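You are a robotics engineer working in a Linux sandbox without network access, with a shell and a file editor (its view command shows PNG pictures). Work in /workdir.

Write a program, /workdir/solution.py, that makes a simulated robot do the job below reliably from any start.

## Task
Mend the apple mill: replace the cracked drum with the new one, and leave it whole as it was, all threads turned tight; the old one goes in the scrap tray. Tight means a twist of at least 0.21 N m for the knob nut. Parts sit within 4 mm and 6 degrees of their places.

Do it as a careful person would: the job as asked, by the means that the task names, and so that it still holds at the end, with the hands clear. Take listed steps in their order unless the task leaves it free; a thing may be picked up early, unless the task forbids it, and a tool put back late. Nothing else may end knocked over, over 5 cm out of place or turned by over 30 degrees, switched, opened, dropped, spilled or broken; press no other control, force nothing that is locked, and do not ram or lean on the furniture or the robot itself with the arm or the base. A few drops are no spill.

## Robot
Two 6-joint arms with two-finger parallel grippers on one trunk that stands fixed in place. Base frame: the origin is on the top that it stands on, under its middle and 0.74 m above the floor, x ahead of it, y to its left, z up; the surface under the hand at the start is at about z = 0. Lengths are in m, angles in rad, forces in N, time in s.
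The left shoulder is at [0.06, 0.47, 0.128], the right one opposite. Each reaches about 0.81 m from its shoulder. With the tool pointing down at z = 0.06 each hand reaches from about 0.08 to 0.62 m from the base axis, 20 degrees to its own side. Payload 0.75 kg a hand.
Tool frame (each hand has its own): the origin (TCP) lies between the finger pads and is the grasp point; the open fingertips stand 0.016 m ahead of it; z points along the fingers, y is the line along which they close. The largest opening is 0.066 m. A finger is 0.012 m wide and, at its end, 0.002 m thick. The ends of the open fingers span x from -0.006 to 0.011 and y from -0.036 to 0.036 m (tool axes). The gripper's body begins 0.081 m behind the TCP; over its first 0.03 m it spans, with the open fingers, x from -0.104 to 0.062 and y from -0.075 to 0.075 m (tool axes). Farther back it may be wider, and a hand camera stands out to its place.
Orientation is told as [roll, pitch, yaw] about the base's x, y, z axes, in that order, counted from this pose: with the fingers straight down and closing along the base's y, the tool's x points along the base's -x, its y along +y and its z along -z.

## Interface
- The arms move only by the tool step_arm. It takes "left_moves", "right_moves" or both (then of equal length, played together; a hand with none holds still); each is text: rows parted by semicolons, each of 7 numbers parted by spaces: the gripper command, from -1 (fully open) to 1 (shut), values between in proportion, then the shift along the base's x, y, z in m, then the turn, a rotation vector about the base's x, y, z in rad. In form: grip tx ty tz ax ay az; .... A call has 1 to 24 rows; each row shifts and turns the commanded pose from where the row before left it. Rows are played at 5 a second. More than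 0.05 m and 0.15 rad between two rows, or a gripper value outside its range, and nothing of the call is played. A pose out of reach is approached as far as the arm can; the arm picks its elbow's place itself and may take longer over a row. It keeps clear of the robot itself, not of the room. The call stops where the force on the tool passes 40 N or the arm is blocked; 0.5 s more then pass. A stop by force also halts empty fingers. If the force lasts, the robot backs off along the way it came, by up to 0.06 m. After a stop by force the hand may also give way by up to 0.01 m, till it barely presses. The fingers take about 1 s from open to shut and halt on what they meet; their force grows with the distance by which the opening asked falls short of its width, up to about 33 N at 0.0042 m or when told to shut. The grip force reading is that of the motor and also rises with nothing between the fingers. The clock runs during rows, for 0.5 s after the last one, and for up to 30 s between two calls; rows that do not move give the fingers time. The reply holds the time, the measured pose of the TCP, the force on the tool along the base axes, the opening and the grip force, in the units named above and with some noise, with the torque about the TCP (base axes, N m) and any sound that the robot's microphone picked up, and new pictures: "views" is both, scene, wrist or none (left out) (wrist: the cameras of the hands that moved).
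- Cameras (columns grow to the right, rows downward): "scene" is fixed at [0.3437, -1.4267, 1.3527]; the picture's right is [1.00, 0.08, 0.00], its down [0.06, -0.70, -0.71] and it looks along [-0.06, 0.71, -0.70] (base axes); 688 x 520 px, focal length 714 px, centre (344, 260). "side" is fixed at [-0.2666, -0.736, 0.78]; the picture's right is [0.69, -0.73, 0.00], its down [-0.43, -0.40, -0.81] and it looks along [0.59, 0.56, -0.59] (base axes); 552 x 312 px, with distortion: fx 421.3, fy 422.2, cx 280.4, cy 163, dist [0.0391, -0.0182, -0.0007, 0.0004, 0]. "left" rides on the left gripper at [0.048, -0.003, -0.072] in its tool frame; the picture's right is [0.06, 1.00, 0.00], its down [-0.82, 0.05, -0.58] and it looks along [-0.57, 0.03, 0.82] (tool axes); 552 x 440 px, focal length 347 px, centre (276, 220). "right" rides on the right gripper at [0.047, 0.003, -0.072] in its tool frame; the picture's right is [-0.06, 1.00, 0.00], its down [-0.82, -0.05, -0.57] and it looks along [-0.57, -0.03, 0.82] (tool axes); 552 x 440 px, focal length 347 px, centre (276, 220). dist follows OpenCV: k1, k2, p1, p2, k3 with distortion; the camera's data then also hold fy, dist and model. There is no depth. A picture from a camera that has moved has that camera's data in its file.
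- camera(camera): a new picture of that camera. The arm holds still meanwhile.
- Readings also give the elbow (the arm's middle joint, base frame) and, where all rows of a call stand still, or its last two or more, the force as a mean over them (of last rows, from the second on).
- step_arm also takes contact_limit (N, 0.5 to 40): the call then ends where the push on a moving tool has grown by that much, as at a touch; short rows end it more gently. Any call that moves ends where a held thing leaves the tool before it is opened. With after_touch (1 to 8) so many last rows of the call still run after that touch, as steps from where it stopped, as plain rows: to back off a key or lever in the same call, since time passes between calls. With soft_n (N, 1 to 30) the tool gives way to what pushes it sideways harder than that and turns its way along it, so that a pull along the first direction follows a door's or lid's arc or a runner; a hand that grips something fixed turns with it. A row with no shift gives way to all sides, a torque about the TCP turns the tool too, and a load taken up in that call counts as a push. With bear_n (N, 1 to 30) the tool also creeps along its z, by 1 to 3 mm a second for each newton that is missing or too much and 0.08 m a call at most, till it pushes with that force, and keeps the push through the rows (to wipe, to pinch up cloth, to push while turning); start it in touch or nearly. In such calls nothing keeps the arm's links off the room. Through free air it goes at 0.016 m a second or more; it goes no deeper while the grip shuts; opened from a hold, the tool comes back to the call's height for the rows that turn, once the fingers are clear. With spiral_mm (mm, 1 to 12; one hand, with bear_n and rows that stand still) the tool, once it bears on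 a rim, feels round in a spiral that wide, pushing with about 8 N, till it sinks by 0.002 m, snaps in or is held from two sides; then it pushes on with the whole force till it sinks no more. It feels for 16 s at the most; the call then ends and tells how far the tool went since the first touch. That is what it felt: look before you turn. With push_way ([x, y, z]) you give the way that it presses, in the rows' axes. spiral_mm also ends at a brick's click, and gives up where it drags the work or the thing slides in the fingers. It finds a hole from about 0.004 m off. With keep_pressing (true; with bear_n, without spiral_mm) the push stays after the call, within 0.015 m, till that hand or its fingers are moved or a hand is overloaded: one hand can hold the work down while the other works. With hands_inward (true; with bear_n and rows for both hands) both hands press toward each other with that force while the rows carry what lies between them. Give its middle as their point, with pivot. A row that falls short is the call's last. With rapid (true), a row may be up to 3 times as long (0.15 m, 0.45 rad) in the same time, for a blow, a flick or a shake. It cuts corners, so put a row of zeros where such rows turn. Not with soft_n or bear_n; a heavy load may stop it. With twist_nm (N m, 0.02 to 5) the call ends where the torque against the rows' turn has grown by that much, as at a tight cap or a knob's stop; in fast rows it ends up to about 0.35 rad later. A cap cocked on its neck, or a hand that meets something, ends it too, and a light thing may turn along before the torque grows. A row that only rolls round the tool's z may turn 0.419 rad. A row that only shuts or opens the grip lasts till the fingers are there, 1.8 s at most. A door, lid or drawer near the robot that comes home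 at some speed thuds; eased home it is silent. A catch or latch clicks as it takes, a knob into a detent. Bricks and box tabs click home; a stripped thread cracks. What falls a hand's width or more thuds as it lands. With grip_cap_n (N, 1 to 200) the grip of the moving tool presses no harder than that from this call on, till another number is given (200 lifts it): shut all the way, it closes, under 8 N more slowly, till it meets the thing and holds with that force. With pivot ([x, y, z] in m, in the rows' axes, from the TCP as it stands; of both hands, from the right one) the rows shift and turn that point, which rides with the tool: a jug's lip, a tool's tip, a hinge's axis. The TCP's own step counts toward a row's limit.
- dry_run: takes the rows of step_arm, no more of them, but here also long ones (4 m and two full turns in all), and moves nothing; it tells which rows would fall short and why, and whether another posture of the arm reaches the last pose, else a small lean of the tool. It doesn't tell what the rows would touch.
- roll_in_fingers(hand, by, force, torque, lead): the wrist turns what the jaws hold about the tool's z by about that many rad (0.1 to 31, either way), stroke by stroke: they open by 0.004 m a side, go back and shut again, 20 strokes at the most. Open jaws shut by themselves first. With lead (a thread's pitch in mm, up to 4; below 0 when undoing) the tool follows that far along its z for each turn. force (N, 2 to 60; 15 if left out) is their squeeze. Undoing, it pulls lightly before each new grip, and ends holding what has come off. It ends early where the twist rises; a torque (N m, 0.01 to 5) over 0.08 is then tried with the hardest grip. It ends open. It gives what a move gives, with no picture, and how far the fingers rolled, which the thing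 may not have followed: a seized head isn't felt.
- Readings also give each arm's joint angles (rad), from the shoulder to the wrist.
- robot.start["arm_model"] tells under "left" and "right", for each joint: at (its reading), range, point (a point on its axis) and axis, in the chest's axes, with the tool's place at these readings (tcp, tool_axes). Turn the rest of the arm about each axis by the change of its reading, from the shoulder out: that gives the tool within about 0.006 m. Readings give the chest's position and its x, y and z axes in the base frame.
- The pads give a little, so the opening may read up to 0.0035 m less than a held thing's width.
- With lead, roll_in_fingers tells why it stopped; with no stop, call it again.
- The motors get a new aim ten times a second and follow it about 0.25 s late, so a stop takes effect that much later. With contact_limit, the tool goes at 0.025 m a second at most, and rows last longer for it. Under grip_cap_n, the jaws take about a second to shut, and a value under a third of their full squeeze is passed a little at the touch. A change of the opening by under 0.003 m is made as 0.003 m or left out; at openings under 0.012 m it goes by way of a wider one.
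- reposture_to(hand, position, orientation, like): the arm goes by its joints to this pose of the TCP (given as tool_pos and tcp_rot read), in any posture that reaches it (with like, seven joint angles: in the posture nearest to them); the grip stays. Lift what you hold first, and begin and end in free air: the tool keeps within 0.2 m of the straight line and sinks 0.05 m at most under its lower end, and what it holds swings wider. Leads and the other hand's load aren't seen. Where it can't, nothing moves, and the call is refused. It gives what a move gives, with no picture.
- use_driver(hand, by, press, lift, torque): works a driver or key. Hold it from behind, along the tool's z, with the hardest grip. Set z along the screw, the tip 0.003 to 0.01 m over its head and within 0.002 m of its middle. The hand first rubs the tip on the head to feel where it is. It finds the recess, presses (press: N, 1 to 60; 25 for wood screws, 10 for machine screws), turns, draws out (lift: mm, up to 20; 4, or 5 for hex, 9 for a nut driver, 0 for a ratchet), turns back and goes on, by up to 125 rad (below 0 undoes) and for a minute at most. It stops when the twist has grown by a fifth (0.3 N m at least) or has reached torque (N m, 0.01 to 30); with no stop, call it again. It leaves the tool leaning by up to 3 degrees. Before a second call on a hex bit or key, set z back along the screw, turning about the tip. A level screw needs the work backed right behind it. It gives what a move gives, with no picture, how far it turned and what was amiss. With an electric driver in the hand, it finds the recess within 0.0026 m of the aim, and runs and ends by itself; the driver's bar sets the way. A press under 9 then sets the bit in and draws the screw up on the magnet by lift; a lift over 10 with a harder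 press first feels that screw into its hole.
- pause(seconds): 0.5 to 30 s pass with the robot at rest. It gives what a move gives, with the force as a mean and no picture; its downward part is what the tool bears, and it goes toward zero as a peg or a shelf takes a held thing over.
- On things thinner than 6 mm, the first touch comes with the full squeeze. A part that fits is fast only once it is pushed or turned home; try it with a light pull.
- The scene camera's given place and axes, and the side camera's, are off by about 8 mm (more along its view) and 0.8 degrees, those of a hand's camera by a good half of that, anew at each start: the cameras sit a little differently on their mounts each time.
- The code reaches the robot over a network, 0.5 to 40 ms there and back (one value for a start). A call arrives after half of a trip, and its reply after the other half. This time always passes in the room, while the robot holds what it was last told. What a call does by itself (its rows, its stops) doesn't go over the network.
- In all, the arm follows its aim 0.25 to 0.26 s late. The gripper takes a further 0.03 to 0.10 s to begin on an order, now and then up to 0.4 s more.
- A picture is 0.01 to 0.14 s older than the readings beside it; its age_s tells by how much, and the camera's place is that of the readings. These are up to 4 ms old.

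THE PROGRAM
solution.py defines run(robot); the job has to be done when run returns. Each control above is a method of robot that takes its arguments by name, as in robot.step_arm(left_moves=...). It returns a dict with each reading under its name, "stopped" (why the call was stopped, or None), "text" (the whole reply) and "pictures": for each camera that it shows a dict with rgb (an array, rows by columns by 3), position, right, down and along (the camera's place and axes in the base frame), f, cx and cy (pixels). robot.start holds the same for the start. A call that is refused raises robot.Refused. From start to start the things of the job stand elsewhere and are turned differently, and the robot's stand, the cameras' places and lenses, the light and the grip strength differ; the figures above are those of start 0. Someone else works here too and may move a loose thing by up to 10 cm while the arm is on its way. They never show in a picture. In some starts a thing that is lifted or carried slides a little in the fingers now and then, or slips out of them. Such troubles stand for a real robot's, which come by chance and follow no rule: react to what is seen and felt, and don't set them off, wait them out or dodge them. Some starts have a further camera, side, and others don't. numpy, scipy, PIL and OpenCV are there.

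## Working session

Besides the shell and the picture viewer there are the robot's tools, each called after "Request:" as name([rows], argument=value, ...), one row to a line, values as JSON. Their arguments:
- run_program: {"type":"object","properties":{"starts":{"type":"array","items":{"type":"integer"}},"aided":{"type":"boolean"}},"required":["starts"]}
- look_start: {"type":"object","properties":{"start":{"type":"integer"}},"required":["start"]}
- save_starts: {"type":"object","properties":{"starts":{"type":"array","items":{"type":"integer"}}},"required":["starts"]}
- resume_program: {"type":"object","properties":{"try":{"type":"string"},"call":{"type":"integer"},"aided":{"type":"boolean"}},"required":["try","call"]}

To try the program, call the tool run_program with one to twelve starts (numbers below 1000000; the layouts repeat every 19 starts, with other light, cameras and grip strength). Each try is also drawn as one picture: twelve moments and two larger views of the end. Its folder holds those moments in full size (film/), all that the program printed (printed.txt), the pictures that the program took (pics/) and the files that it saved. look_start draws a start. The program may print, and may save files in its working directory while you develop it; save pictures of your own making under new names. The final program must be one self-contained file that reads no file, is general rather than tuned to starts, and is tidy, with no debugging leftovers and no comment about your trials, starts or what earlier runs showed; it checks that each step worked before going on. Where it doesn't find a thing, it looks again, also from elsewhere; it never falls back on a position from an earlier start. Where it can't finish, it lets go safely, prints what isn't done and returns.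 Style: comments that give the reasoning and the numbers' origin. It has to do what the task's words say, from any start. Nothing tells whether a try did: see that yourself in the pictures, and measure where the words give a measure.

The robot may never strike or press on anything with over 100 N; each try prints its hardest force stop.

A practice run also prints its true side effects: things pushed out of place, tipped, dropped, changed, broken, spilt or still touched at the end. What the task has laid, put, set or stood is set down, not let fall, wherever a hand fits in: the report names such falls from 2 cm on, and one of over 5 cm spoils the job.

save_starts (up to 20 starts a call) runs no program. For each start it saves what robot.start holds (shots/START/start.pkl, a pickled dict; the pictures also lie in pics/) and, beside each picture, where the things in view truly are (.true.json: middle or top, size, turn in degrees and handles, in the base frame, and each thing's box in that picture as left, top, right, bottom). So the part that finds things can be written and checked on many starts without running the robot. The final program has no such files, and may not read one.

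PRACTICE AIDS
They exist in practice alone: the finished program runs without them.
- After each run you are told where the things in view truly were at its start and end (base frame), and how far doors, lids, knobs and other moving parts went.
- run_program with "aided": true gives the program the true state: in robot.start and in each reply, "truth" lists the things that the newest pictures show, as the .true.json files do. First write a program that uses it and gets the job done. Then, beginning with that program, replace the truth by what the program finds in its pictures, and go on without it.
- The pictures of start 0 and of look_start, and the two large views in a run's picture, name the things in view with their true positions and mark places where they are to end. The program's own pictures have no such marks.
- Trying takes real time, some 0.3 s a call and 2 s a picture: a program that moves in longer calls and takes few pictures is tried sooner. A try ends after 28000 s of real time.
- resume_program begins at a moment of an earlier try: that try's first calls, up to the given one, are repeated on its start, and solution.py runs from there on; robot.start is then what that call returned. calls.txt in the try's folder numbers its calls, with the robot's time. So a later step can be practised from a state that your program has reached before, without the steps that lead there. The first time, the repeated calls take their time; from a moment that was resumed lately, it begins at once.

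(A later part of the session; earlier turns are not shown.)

```bash
cd /workdir; cat src/a_geom.py src/b_see.py
```

```text
import itertools
from contextlib import suppress
from dataclasses import dataclass, field, replace
from functools import cache, cached_property

import cv2
import numpy as np
from scipy.optimize import least_squares
from scipy.spatial import cKDTree
from scipy.spatial.transform import Rotation

# ------------------------------------------------------------------ poses
# Lengths are millimetres everywhere but in the calls to the robot.  A pose is a
# 4 x 4 matrix; a small change of pose is a shift and a turn about its own origin,
# both along the base axes.

DEG = np.pi / 180
X, Y, Z = np.eye(3)
SAME = np.eye(4)


def turn(vector):
    return cv2.Rodrigues(np.asarray(vector, float))[0]


def turn_of(matrix):
    return Rotation.from_matrix(matrix).as_rotvec()


def pose(place=(0, 0, 0), rotation=None):
    result = np.eye(4)
    result[:3, 3] = place
    if rotation is not None:
        result[:3, :3] = rotation
    return result


def turned(axis, degrees):
    return pose(rotation=turn(axis * degrees * DEG))


def inv(t):
    return pose(-t[:3, :3].T @ t[:3, 3], t[:3, :3].T)


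def apply(t, points):
    return np.asarray(points, float) @ t[:3, :3].T + t[:3, 3]


def shifted(t, shift):
    return pose(t[:3, 3] + shift, t[:3, :3])


def nudged(t, change):
    return pose(t[:3, 3] + change[:3], turn(change[3:]) @ t[:3, :3])


def change_to(new, old):
    return np.r_[new[:3, 3] - old[:3, 3], turn_of(new[:3, :3] @ old[:3, :3].T)]


def unit(v):
    return v / np.maximum(np.linalg.norm(v, axis=-1, keepdims=True), 1e-12)


def swing(a, b):
    """The smallest turn that takes one unit vector to another."""
    return unit(np.cross(a, b)) * np.arctan2(np.linalg.norm(np.cross(a, b)), a @ b)


def cross_matrix(v):
    return np.array([[0, -v[2], v[1]], [v[2], 0, -v[0]], [-v[1], v[0], 0]])


def lever(arm):
    """Maps a change of pose to the same change as seen at a point `arm` away."""
    result = np.eye(6)
    result[:3, 3:] = -cross_matrix(arm)
    return result


def spread(mm, degrees):
    """Covariance of a pose from its deviations along and about the axes."""
    return np.diag(np.r_[np.ones(3) * mm, np.ones(3) * degrees * DEG] ** 2)


def carried(cov, where, about=None):
    """A covariance given in a pose's own axes, as it holds for that pose in the base axes,
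    or for a pose `about` that is fast with it."""
    both = np.kron(np.eye(2), where[:3, :3])
    if about is not None:
        both = lever(about[:3, 3] - where[:3, 3]) @ both
    return both @ cov @ both.T


def apart(a, b):
    """The distance (mm) and the angle (degrees) between two poses."""
    change = change_to(a, b)
    return np.linalg.norm(change[:3]), np.linalg.norm(change[3:]) / DEG


def wrapped(angle, period=2 * np.pi):
    return (angle + period / 2) % period - period / 2


def yaw_of(t):
    return np.arctan2(t[1, 0] - t[0, 1], t[0, 0] + t[1, 1])


def flattened(t):
    """The nearest pose that stands level on the table."""
    return pose(t[:3, 3] * (1, 1, 0), turn(Z * yaw_of(t)))


# ------------------------------------------------------------------ shapes

class Solid:
    """A convex body between two like polygons, less any convex holes."""

    def __init__(self, first, second, stuff=None, holes=()):
        self.stuff, self.holes = stuff, holes
        first, second = np.array(first, float), np.array(second, float)
        self.corners = np.vstack([first, second])
        n = len(first)
        i, j = np.arange(n), (np.arange(n) + 1) % n
        sides = np.cross(second[j] - first, second - first[j])
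        ends = [np.cross(p - p.mean(0), p[j] - p.mean(0)).sum(0) for p in (first, second)]
        normals = unit(np.vstack([sides, *ends]))
        on_face = np.vstack([(first + first[j] + second + second[j]) / 4, first.mean(0), second.mean(0)])
        normals *= np.sign(((on_face - self.corners.mean(0)) * normals).sum(1))[:, None]
        self.planes = np.c_[normals, (normals * on_face).sum(1)]
        self.edges = np.stack([np.vstack([first, second, first[j]]), np.vstack([first[j], second[j], second[j]])], 1)
        self.edge_faces = np.c_[np.r_[i, i, i], np.r_[np.full(n, n), np.full(n, n + 1), j]]

    def moved(self, where):
        return Solid(*np.split(apply(where, self.corners), 2), self.stuff, [hole.moved(where) for hole in self.holes])

    def outside(self, points):
        """How far at least each point lies outside it; below zero within."""
        far = (self.planes[:, :3] @ points.T - self.planes[:, 3:]).max(0)
        for hole in self.holes:
            far = np.maximum(far, -hole.outside(points))
        return far

    def surface(self, gap, scale=0.998):
        """Points just under its faces and those of its holes, at most `gap` apart."""
        def between(a, b):
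            return np.linspace(a, b, 2 + int(np.linalg.norm(b - a, axis=1).max() / gap)).reshape(-1, 3)

        ends = self.corners.reshape(2, -1, 3)
        rims = between(self.corners, np.roll(ends, 1, 1).reshape(-1, 3)).reshape(-1, *ends.shape)
        first, second = rims[:, 0].reshape(-1, 3), rims[:, 1].reshape(-1, 3)
        points = np.vstack([between(first, second)] + [between(rim, 0 * rim + rim.mean(0)) for rim in (first, second)])
        points = self.corners.mean(0) + scale * (points - self.corners.mean(0))
        if not self.holes:
            return points
        points = np.vstack([points] + [hole.surface(gap, 1.002) for hole in self.holes])
        return points[self.outside(points) < 0.01]


def slab(x, y, z):
    return [(x[0], y[0], z), (x[1], y[0], z), (x[1], y[1], z), (x[0], y[1], z)]


def both_ways(span):
    return span if isinstance(span, tuple) else (-span, span)


def box(x, y, z, stuff=None, holes=()):
    """Each span is (from, to), or one number for as much either way."""
    x, y, z = map(both_ways, (x, y, z))
    return Solid(slab(x, y, z[0]), slab(x, y, z[1]), stuff, holes)


def rod(axis, span, radius, stuff=None, holes=(), at=(0, 0, 0), facets=24):
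    """A cylinder along a coordinate axis; with two radii, a cone."""
    angle = (np.arange(facets) + 0.5) * 2 * np.pi / facets
    circle = np.outer(np.cos(angle), np.roll(axis, 1)) + np.outer(np.sin(angle), np.roll(axis, 2))
    ends = [circle * r + axis * s + at for r, s in zip(np.ones(2) * radius, both_ways(span))]
    return Solid(*ends, stuff, holes)


class Shape:
    """A rigid part: its solids, packed for casting rays and listing edges."""

    def __init__(self, *solids, creases=True):
        self.solids, self.creases = solids, creases
        holes = [(k, hole) for k, solid in enumerate(solids) for hole in solid.holes]
        every = list(solids) + [hole for _, hole in holes]
        sizes = [len(s.planes) for s in every]
        self.starts = np.cumsum([0] + sizes[:-1])
        self.planes = np.vstack([s.planes for s in every])
        self.hole_in = [(k, len(solids) + i) for i, (k, _) in enumerate(holes)]
        self.stuff = np.array([s.stuff for s in solids])
        self.edges = np.vstack([s.edges for s in every])
        self.edge_faces = np.vstack([s.edge_faces + start for s, start in zip(every, self.starts)])
        self.of_hole = np.concatenate([np.full(len(s.edges), k >= len(solids)) for k, s in enumerate(every)])
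        normals = self.planes[self.edge_faces, :3]
        self.sharp = (normals[:, 0] * normals[:, 1]).sum(1) < np.cos(32 * DEG)
        self.corners = np.vstack([s.corners for s in solids])
        self.middle = (self.corners.min(0) + self.corners.max(0)) / 2
        self.radius = np.linalg.norm(self.corners - self.middle, axis=1).max()

    @cached_property
    def skin(self):
        """Points all over its surface, and the stuff at each."""
        gap = np.clip(self.radius / 22, 2, 12)
        faces = [solid.surface(gap) for solid in self.solids]
        points, stuff = np.vstack(faces), np.repeat(self.stuff, [len(face) for face in faces])
        kept = np.unique(np.round(points / gap * 1.4), axis=0, return_index=True)[1]
        return points[kept], stuff[kept]

    def cast(self, origin, rays):
        """How far along each ray the part is met (inf if not), and its stuff there."""
        depth, stuff = np.full(len(rays), np.inf), np.zeros(len(rays), int)
        near = np.linalg.norm(np.cross(unit(rays), self.middle - origin), axis=1) < self.radius
        if not near.any():
            return depth, stuff
        slope = (self.planes[:, :3] @ rays[near].T).astype(np.float32)
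        slope[slope == 0] = 1e-9
        t = (self.planes[:, 3] - self.planes[:, :3] @ origin).astype(np.float32)[:, None] / slope
        ends = np.r_[self.starts[1:], len(t)]
        enter, leave = np.where(slope < 0, t, -np.inf), np.where(slope > 0, t, np.inf)
        enter = np.array([enter[a:b].max(0) for a, b in zip(self.starts, ends)])
        leave = np.array([leave[a:b].min(0) for a, b in zip(self.starts, ends)])
        for k, h in self.hole_in * 2:
            inside = (enter[h] < enter[k] + 0.02) & (leave[h] > enter[k]) & (leave[h] > enter[h])
            enter[k] = np.where(inside, leave[h], enter[k])
        n = len(self.solids)
        met = np.where((enter[:n] < leave[:n] - 0.02) & (enter[:n] > 0), enter[:n], np.inf)
        depth[near], stuff[near] = met.min(0), self.stuff[met.argmin(0)]
        return depth, stuff


# ------------------------------------------------------------------ seeing

OTHER, GREEN, RED, WOOD, OCHRE, STEEL, BLACK, RUST, BROWN, PAPER = range(10)

# What each stuff looks like: the ranges of log(red / green), log(blue / green) and
# log brightness that hold nearly all its pixels, once the table's colour is TABLE.
# OTHER is whatever lies behind the parts, which is mostly the table.
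TABLE = np.array([0.07, -0.20, 5.25])
LOOKS = [
    (OTHER, (-0.05, 0.16), (-0.36, 0.05), (4.3, 9.0)),
    (GREEN, (-2.00, -0.05), (-0.70, 0.05), (0.0, 9.0)),
    (RED, (0.50, 3.00), (-0.50, 0.15), (0.0, 9.0)),
    (WOOD, (0.18, 0.52), (-0.85, -0.36), (3.3, 9.0)),
    (OCHRE, (0.17, 0.75), (-1.50, -0.48), (3.0, 9.0)),
    (OCHRE, (0.00, 0.20), (-0.90, -0.36), (5.2, 9.0)),    # where it glares
    (STEEL, (-0.08, 0.28), (-0.48, 0.12), (3.6, 9.0)),
    (BLACK, (-0.15, 0.22), (-0.32, 0.25), (0.0, 4.3)),
    (RUST, (0.05, 0.90), (-0.60, 0.00), (0.0, 4.9)),
    (BROWN, (0.13, 0.30), (-0.38, -0.10), (2.5, 4.8)),
    (PAPER, (-0.05, 0.08), (-0.14, 0.10), (4.9, 9.0)),
]
LOOK_SOFTNESS = np.array([0.05, 0.06, 0.2], np.float32)
DEEP_SHADOW = 3.3   # below this brightness a pixel's colour is mostly grain


def likenesses(colour):
    """For each stuff, how much each pixel looks like it: 0 to 255."""
    looks = np.zeros((PAPER + 1, *colour.shape[:2]), np.float32)
    for stuff, *ranges in LOOKS:
        low, high = np.float32(ranges).T
        outside = np.maximum(np.maximum(low - colour, colour - high), 0) / LOOK_SOFTNESS
        looks[stuff] = np.maximum(looks[stuff], np.exp(-0.5 * (outside ** 2).sum(2)))
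    dark = colour[..., 2] < DEEP_SHADOW
    looks[OTHER] = np.maximum(looks[OTHER], 0.3)
    looks[GREEN] = np.maximum(looks[GREEN], 0.8 * dark)
    looks[:PAPER] = np.maximum(looks[:PAPER], 0.5 * dark)
    # Walls are as pale as the leaflet, but have no print on them.
    printed = np.float32(cv2.blur(colour[..., 2], (7, 7)) - colour[..., 2] > 0.05)
    printed *= cv2.morphologyEx(looks[PAPER], cv2.MORPH_CLOSE, np.ones((11, 11), np.uint8))
    looks[PAPER] = np.minimum(cv2.dilate(looks[PAPER], None, iterations=3), cv2.GaussianBlur(printed, (0, 0), 10) / 0.03)
    return np.uint8(255 * looks)


class View:
    """A picture, free of distortion, with the pose its camera is believed to have."""

    def __init__(self, picture, tint=(0, 0, 0)):
        rgb = np.asarray(picture["rgb"], np.uint8)
        self.f, self.centre = picture["f"], np.array([picture["cx"], picture["cy"]]) - 0.5
        if picture.get("dist") is not None:
            def lens(fy):
                return np.array([[self.f, 0, self.centre[0]], [0, fy, self.centre[1]], [0, 0, 1]])
            rgb = cv2.undistort(rgb, lens(picture.get("fy", self.f)), np.array(picture["dist"]), None, lens(self.f))
        self.rgb = rgb
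        self.size = np.array(rgb.shape[1::-1])
        axes = np.array([picture["right"], picture["down"], picture["along"]]).T
        self.camera = pose(np.array(picture["position"]) * 1000, Rotation.from_matrix(axes).as_matrix())
        # How far a fixed camera's given place is off, as the task tells it.
        self.doubt, self.joints = spread(10, 0.8), None
        # The square root evens out the grain between dark and bright areas.
        self.tone = cv2.GaussianBlur(np.sqrt(rgb.astype(np.float32) + 12), (0, 0), 0.7)
        red, green, blue = cv2.split(np.log(cv2.GaussianBlur(rgb.astype(np.float32), (0, 0), 0.9) + 12))
        colour = cv2.merge([red - green, blue - green, (red + green + blue) / 3]) - np.float32(tint)
        self.colour, self.looks = np.float16(colour), likenesses(colour)
        self.blind = np.zeros(rgb.shape[:2], bool)

    def table_tint(self, base=SAME):
        """What is left of the camera's colour cast, by the pale pixels on the table before the robot."""
        pixels = self.project(apply(base, np.mgrid[0:400:10, -400:400:10, 0:1].reshape(3, -1).T))[0]
        column, row = pixels[self.shows(pixels)].astype(int).T
        colour = np.float32(self.colour[row, column])
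        pale = (abs(colour - TABLE) < (0.15, 0.2, 0.85)).all(1)
        return np.median(colour[pale], 0) - TABLE if pale.sum() > 30 else np.zeros(3)

    def doubt_at(self, where):
        """The doubt about a thing's pose that comes from the doubt about the camera's."""
        to_thing = lever(where[:3, 3] - self.camera[:3, 3])
        return to_thing @ self.doubt @ to_thing.T

    def project(self, points):
        local = apply(inv(self.camera), points)
        return self.f * local[..., :2] / np.maximum(local[..., 2:], 1) + self.centre, local[..., 2]

    def rays(self, pixels):
        flat = (np.asarray(pixels, float) - self.centre) / self.f
        return np.concatenate([flat, np.ones(flat.shape[:-1] + (1,))], -1) @ self.camera[:3, :3].T

    def shows(self, pixels, margin=4):
        inside = ((pixels > margin) & (pixels < self.size - 1 - margin)).all(-1)
        column, row = np.moveaxis(np.clip(np.round(pixels), 0, self.size - 1).astype(int), -1, 0)
        return inside & ~self.blind[row, column]

    @cached_property
    def edge_distance(self):
        """For eight headings, each pixel's distance from the nearest edge that runs so, in eighths of a pixel."""
        dx, dy = (cv2.Sobel(self.tone, cv2.CV_32F, *order) for order in ((1, 0), (0, 1)))
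        edge = cv2.Canny(np.int16(dx * 100), np.int16(dy * 100), 120, 220, L2gradient=True) > 0
        angle = np.arctan2(2 * (dx * dy).sum(2), (dx ** 2 - dy ** 2).sum(2)) / 2
        clear = [~edge | self.blind | (abs(wrapped(angle - k * np.pi / 8, np.pi)) > 0.35) for k in range(8)]
        return np.uint8([np.minimum(8 * cv2.distanceTransform(np.uint8(mask), cv2.DIST_L2, 3), 255) for mask in clear])

    def parts(self, pixels, side, stuff):
        """How well the colours either side of the pixels fit two stuffs, in that order."""
        def like(at, kind):
            column, row = np.moveaxis(np.clip(at + 0.5, 0, self.size - 1).astype(int), -1, 0)
            return self.looks[kind, row, column] / np.float32(255)
        first, second = stuff[..., 0], stuff[..., 1]
        reverse = like(pixels - side, second) * like(pixels + side, first) * (first != second)
        return like(pixels - side, first) * like(pixels + side, second) * (1 - 0.6 * reverse)

    def cast(self, pixels, bodies):
        rays = self.rays(pixels)
        depth, stuff = np.full(len(rays), np.inf), np.full(len(rays), OTHER)
        for shape, where in bodies:
            d, s = shape.cast(apply(inv(where), self.camera[:3, 3]), rays @ where[:3, :3])
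            stuff, depth = np.where(d < depth, s, stuff), np.minimum(d, depth)
        return depth, stuff


class Outline:
    """Points on those edges of a part that a view should show."""

    def __init__(self, view, shape, where, others=(), gap=5.0):
        eye = apply(inv(where), view.camera[:3, 3])
        facing = (shape.planes[:, :3] @ eye > shape.planes[:, 3])[shape.edge_faces]
        ends, depth = view.project(apply(where, shape.edges))
        wanted = np.where(shape.of_hole, shape.sharp, (facing[:, 0] != facing[:, 1]) | (facing[:, 0] & shape.sharp))
        wanted &= depth.min(1) > 8
        length = np.minimum(np.linalg.norm(ends[:, 1] - ends[:, 0], axis=1), 900) * wanted
        marks = np.arange(gap / 2, length.sum(), gap)
        edge = np.searchsorted(np.cumsum(length), marks)
        part = 1 - (np.cumsum(length)[edge] - marks) / length[edge]
        points = shape.edges[edge, 0] + part[:, None] * (shape.edges[edge, 1] - shape.edges[edge, 0])
        pixels, depth = view.project(apply(where, points))
        normals = unit(ends[edge, 1] - ends[edge, 0])[:, ::-1] * (1, -1)
        keep = view.shows(pixels)
        edge, part, points, pixels, depth, normals = (a[keep] for a in (edge, part, points, pixels, depth, normals))
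        # A ray to either side tells whether the edge is hidden, whether the surface
        # really breaks there, and which two stuffs meet.
        beside = np.vstack([pixels - 0.8 * normals, pixels + 0.8 * normals])
        met, stuff = (a.reshape(2, -1) for a in view.cast(beside, [(shape, where), *others]))
        behind = (1 - depth / met) * view.f
        keep = (behind.max(0) > -4) & (behind.min(0) < 4) & (behind.min(0) > -20)
        keep &= (np.abs(behind.sum(0)) > 0.3) & shape.creases | (stuff[0] != stuff[1])
        self.edge, self.part, self.points, self.normals = edge[keep], part[keep], points[keep], normals[keep]
        self.pixels, self.stuff = pixels[keep], stuff[:, keep].T
        self.step = (behind.max(0) > 8)[keep]

    def motion(self, view, where):
        """Where the points show, and how they move there as the pose is nudged."""
        world = apply(where, self.points)
        pixels, depth = view.project(world)
        flat = (pixels - view.centre) / view.f
        axes = view.camera[:3, :3].T
        by_shift = (axes[:2] - flat[:, :, None] * axes[2]) * (view.f / np.maximum(depth, 1))[:, None, None]
        return pixels, np.concatenate([by_shift, np.cross((world - where[:3, 3])[:, None], by_shift)], 2)


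def sample(image, pixels):
    pixels = pixels.astype(np.float32)
    return cv2.remap(image, pixels[..., 0], pixels[..., 1], cv2.INTER_LINEAR, borderMode=cv2.BORDER_REPLICATE)


def edges_across(view, outline, reach):
    """The picture's edges across each outline point: their offsets (px) and weights."""
    offsets = np.arange(-reach - 1, reach + 1.1, 0.5)
    line = outline.pixels[:, None] + offsets[:, None] * outline.normals[:, None]
    along = (outline.normals[:, ::-1] * (1, -1))[:, None]
    tone = sum(sample(view.tone, line + k * along) for k in (-1.5, 0, 1.5)) / 3
    slope = np.linalg.norm(tone[:, 2:] - tone[:, :-2], axis=2)
    before, here, after = slope[:, :-2], slope[:, 1:-1], slope[:, 2:]
    peak = (here > before) & (here >= after) & view.shows(line[:, 2:-2], 1)
    offset = offsets[2:-2] + 0.25 * (after - before) / np.maximum(2 * here - before - after, 1e-6)
    fits = view.parts(line[:, 2:-2], 2.5 * outline.normals[:, None], outline.stuff[:, None])
    weight = peak * here ** 2 / (here ** 2 + 0.4 ** 2) * (0.08 + 0.92 * np.sqrt(fits))
    best = np.argsort(-weight, axis=1)[:, :4]
    return np.take_along_axis(offset, best, 1), np.take_along_axis(weight, best, 1)


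@dataclass
class Sighting:
    """A part's pose as fitted to one view."""
    pose: np.ndarray
    cov: np.ndarray        # what is left of the doubt about it
    weight: np.ndarray     # what the picture alone knows (inverse covariance) ...
    pull: np.ndarray       # ... and its gradient at that pose
    share: float           # of the outline that has a fitting edge
    count: float           # of such points

    @property
    def merit(self):
        """The share, marked down where only a few points stand behind it."""
        return self.share * self.count / (self.count + 10)

    def alone(self):
        """The covariance and the pose that the picture would give by itself."""
        cov = np.linalg.inv(self.weight + np.linalg.inv(spread(30, 10)))
        return cov, nudged(self.pose, cov @ self.pull)


def rough_poses(view, shape, where, cov, others, number):
    """The best few of many poses drawn from the doubt about a part."""
    outline = Outline(view, shape, where, others, gap=4)
    if len(outline.points) < 12:
        return [where]
    pixels, motion = outline.motion(view, where)
    some = np.linspace(0, len(pixels) - 1, min(len(pixels), 220)).astype(int)
    pixels, motion, normals, stuff = pixels[some], motion[some], outline.normals[some], outline.stuff[some]
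    doubt = np.sqrt(np.einsum("nij,jk,nik->n", motion, cov, motion).mean())
    if doubt < 2.5:
        return [where]
    heading = np.round(np.arctan2(normals[:, 1], normals[:, 0]) * 8 / np.pi).astype(int) % 8
    root, rng = np.linalg.cholesky(cov + 1e-12 * np.eye(6)), np.random.default_rng(0)

    def score(draws, blur):
        at = pixels + (draws @ root.T @ motion.reshape(-1, 6).T).reshape(len(draws), -1, 2)
        u, v = np.moveaxis(np.clip(np.round(at), 0, view.size - 1).astype(int), -1, 0)
        near = np.exp(-0.5 * (view.edge_distance[heading, v, u] / np.float32(8 * blur)) ** 2)
        fits = view.parts(at, (blur + 1.5) * normals, stuff)
        return ((near + 0.25) * (fits + 0.1)).mean(1) - 0.004 * (draws ** 2).sum(1)

    blur = float(np.clip(doubt / 6, 2, 5))
    draws = rng.normal(size=(int(np.clip(12 * doubt ** 2, 300, 4000)), 6))
    order, starts = np.argsort(-score(draws, blur)), []
    moves = (motion[::8].reshape(-1, 6) @ root)
    for draw in draws[order[:300]]:
        if len(starts) < 2 * number and all(np.sqrt(np.mean((moves @ (draw - s)) ** 2) * 2) > 2 * blur for s in starts):
            starts.append(draw)
    # Each is then improved by smaller draws that move the outline by some pixels.
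    gram = moves.T @ moves * 2 / len(moves)
    found = []
    for draw in starts:
        for step in (blur, blur / 1.5, 1.5):
            local = np.linalg.cholesky(np.linalg.inv(gram / step ** 2 * 2 + 2 * np.eye(6)))
            tries = np.vstack([draw, draw + rng.normal(size=(120, 6)) @ local.T])
            scores = score(tries, max(step, 1.5))
            draw = tries[np.argsort(-scores)[:4]].mean(0)
        found.append((scores.max(), draw))
    found.sort(key=lambda item: -item[0])
    return [nudged(where, root @ draw) for value, draw in found[:number] if value > found[0][0] - 0.12]


def refine(view, shape, where, prior, cov, others):
    """Pulls a part's outline onto the nearest fitting edges."""
    trust = np.linalg.inv(cov)
    seen = Sighting(where, cov, np.zeros((6, 6)), np.zeros(6), 0.0, 0.0)
    for reach in (7, 4, 3):
        outline = Outline(view, shape, where, others, gap=4)
        if len(outline.points) < 8:
            return seen
        across = np.einsum("ni,nij->nj", outline.normals, outline.motion(view, where)[1])
        offset, weight = edges_across(view, outline, reach)
        change, home = np.zeros(6), change_to(prior, where)
        for blur in np.geomspace(reach / 2.2, 0.7, 7):
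            near = weight * np.exp(-0.5 * ((offset - (across @ change)[:, None]) / blur) ** 2)
            match = near.sum(1) / (near.sum(1) + 0.1)
            goal = (near * offset).sum(1) / (near.sum(1) + 1e-9)
            # Neighbouring points err alike, so each counts as a quarter.
            rows = across.T * match / (2 * blur) ** 2
            change = np.linalg.solve(rows @ across + trust, rows @ goal + trust @ home)
        where = nudged(where, change)
    plain = np.where(outline.stuff[:, 0] != outline.stuff[:, 1], 1, np.where(outline.step, 0.5, 0.25))
    count = (np.minimum(near.max(1) * 1.5, 1) * plain).sum()
    return Sighting(where, np.linalg.inv(rows @ across + trust), rows @ across, rows @ (goal - across @ change),
                    count / plain.sum(), count)


def locate(view, shape, where, cov, others=(), tries=3):
    """Finds a part in a view, given about where it is and how sure that is."""
    cov = cov + spread(0.02, 0.01)
    trust = np.linalg.inv(cov)

    def merit(seen):
        off = change_to(seen.pose, where)
        return seen.merit - 0.004 * off @ trust @ off

    return max((refine(view, shape, start, where, cov, others)
                for start in rough_poses(view, shape, where, cov, others, tries)), key=merit)


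def unexplained(view, bodies):
    """Is one for pixels that are neither hidden nor taken up by known things of their colour."""
    drawn = np.zeros(view.looks.shape, np.uint8)
    for shape, where in bodies:
        for solid in shape.solids:
            pixels, depth = view.project(apply(where, solid.corners))
            if depth.min() > 20:
                cv2.fillConvexPoly(drawn[solid.stuff], cv2.convexHull(np.int32(pixels)), 1)
    drawn = np.array([cv2.dilate(layer, np.ones((9, 9), np.uint8)) for layer in drawn])
    return np.float32(~view.blind & ((drawn * view.looks).max(0) < 64))


def likely_poses(views, shape, rests, middle, radius, bodies, number):
    """Where on the table, within `radius` of `middle`, a part may lie in one of its `rests`:
    there its surface has its colours in all views, and the table just round it has not."""
    cell = float(np.clip(shape.radius / 20, 3, 10))
    size, border = int(2 * radius / cell), int((2 * shape.radius + 20) / cell)
    steps = (np.arange(size + 2 * border) - border) * cell - radius
    grid = np.dstack(np.meshgrid(middle[0] + steps, middle[1] + steps, indexing="ij"))
    masks = [unexplained(view, bodies) for view in views]

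    @cache
    def layer(stuff, height):
        total, weight = 0, 0.1
        for view, mask in zip(views, masks):
            pixels, depth = view.project(np.dstack([grid, np.full(grid.shape[:2], height)]))
            # A near view tells more than a far one.
            share = sample(mask, pixels) * view.shows(pixels) * (depth > 60) * view.f / np.maximum(depth, 60)
            total, weight = total + share * (sample(view.looks[stuff], pixels) / np.float32(127.5) - 1), weight + share
        return np.float32(total / weight)

    points, stuff = shape.skin
    rng, found = np.random.default_rng(0), []
    on_it = rng.choice(len(points), 160)
    weights = np.float32([1 / 160] * 160 + [-0.6 / 80] * 80)
    for rest in rests:
        body = apply(rest, points)
        footprint = cv2.convexHull(np.float32(body[:, :2]))
        beside = rng.choice(body, 3000) + unit(rng.normal(size=(3000, 3)) * (1, 1, 0)) * 5 * cell
        beside = [p for p in beside if cv2.pointPolygonTest(footprint, p[:2], True) < -2 * cell]
        spots = np.vstack([body[on_it], rng.choice(beside, 80)])
        levels = np.round(spots[:, 2] / (3 * cell)) * 3 * cell
        layers = list(map(layer, np.r_[stuff[on_it], [np.bincount(stuff).argmax()] * 80], levels))
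        for yaw in range(0, 360, 10):
            shifts = np.round(apply(turned(Z, yaw), spots)[:, :2] / cell).astype(int) + border
            score = sum(w * plane[i:i + size, j:j + size] for w, plane, (i, j) in zip(weights, layers, shifts))
            for i, j in np.argwhere((score == cv2.dilate(score, np.ones((9, 9), np.uint8))) & (score > max(score.max() - 0.3, 0.1))):
                found.append((score[i, j], pose((*grid[i + border, j + border], 0)) @ turned(Z, yaw) @ rest))
    best = []
    for score, where in sorted(found, key=lambda item: -item[0]):
        if len(best) < number and all(np.greater(apart(where, other), (6 * cell, 35)).any() for other in best):
            best.append(where)
    return best
```

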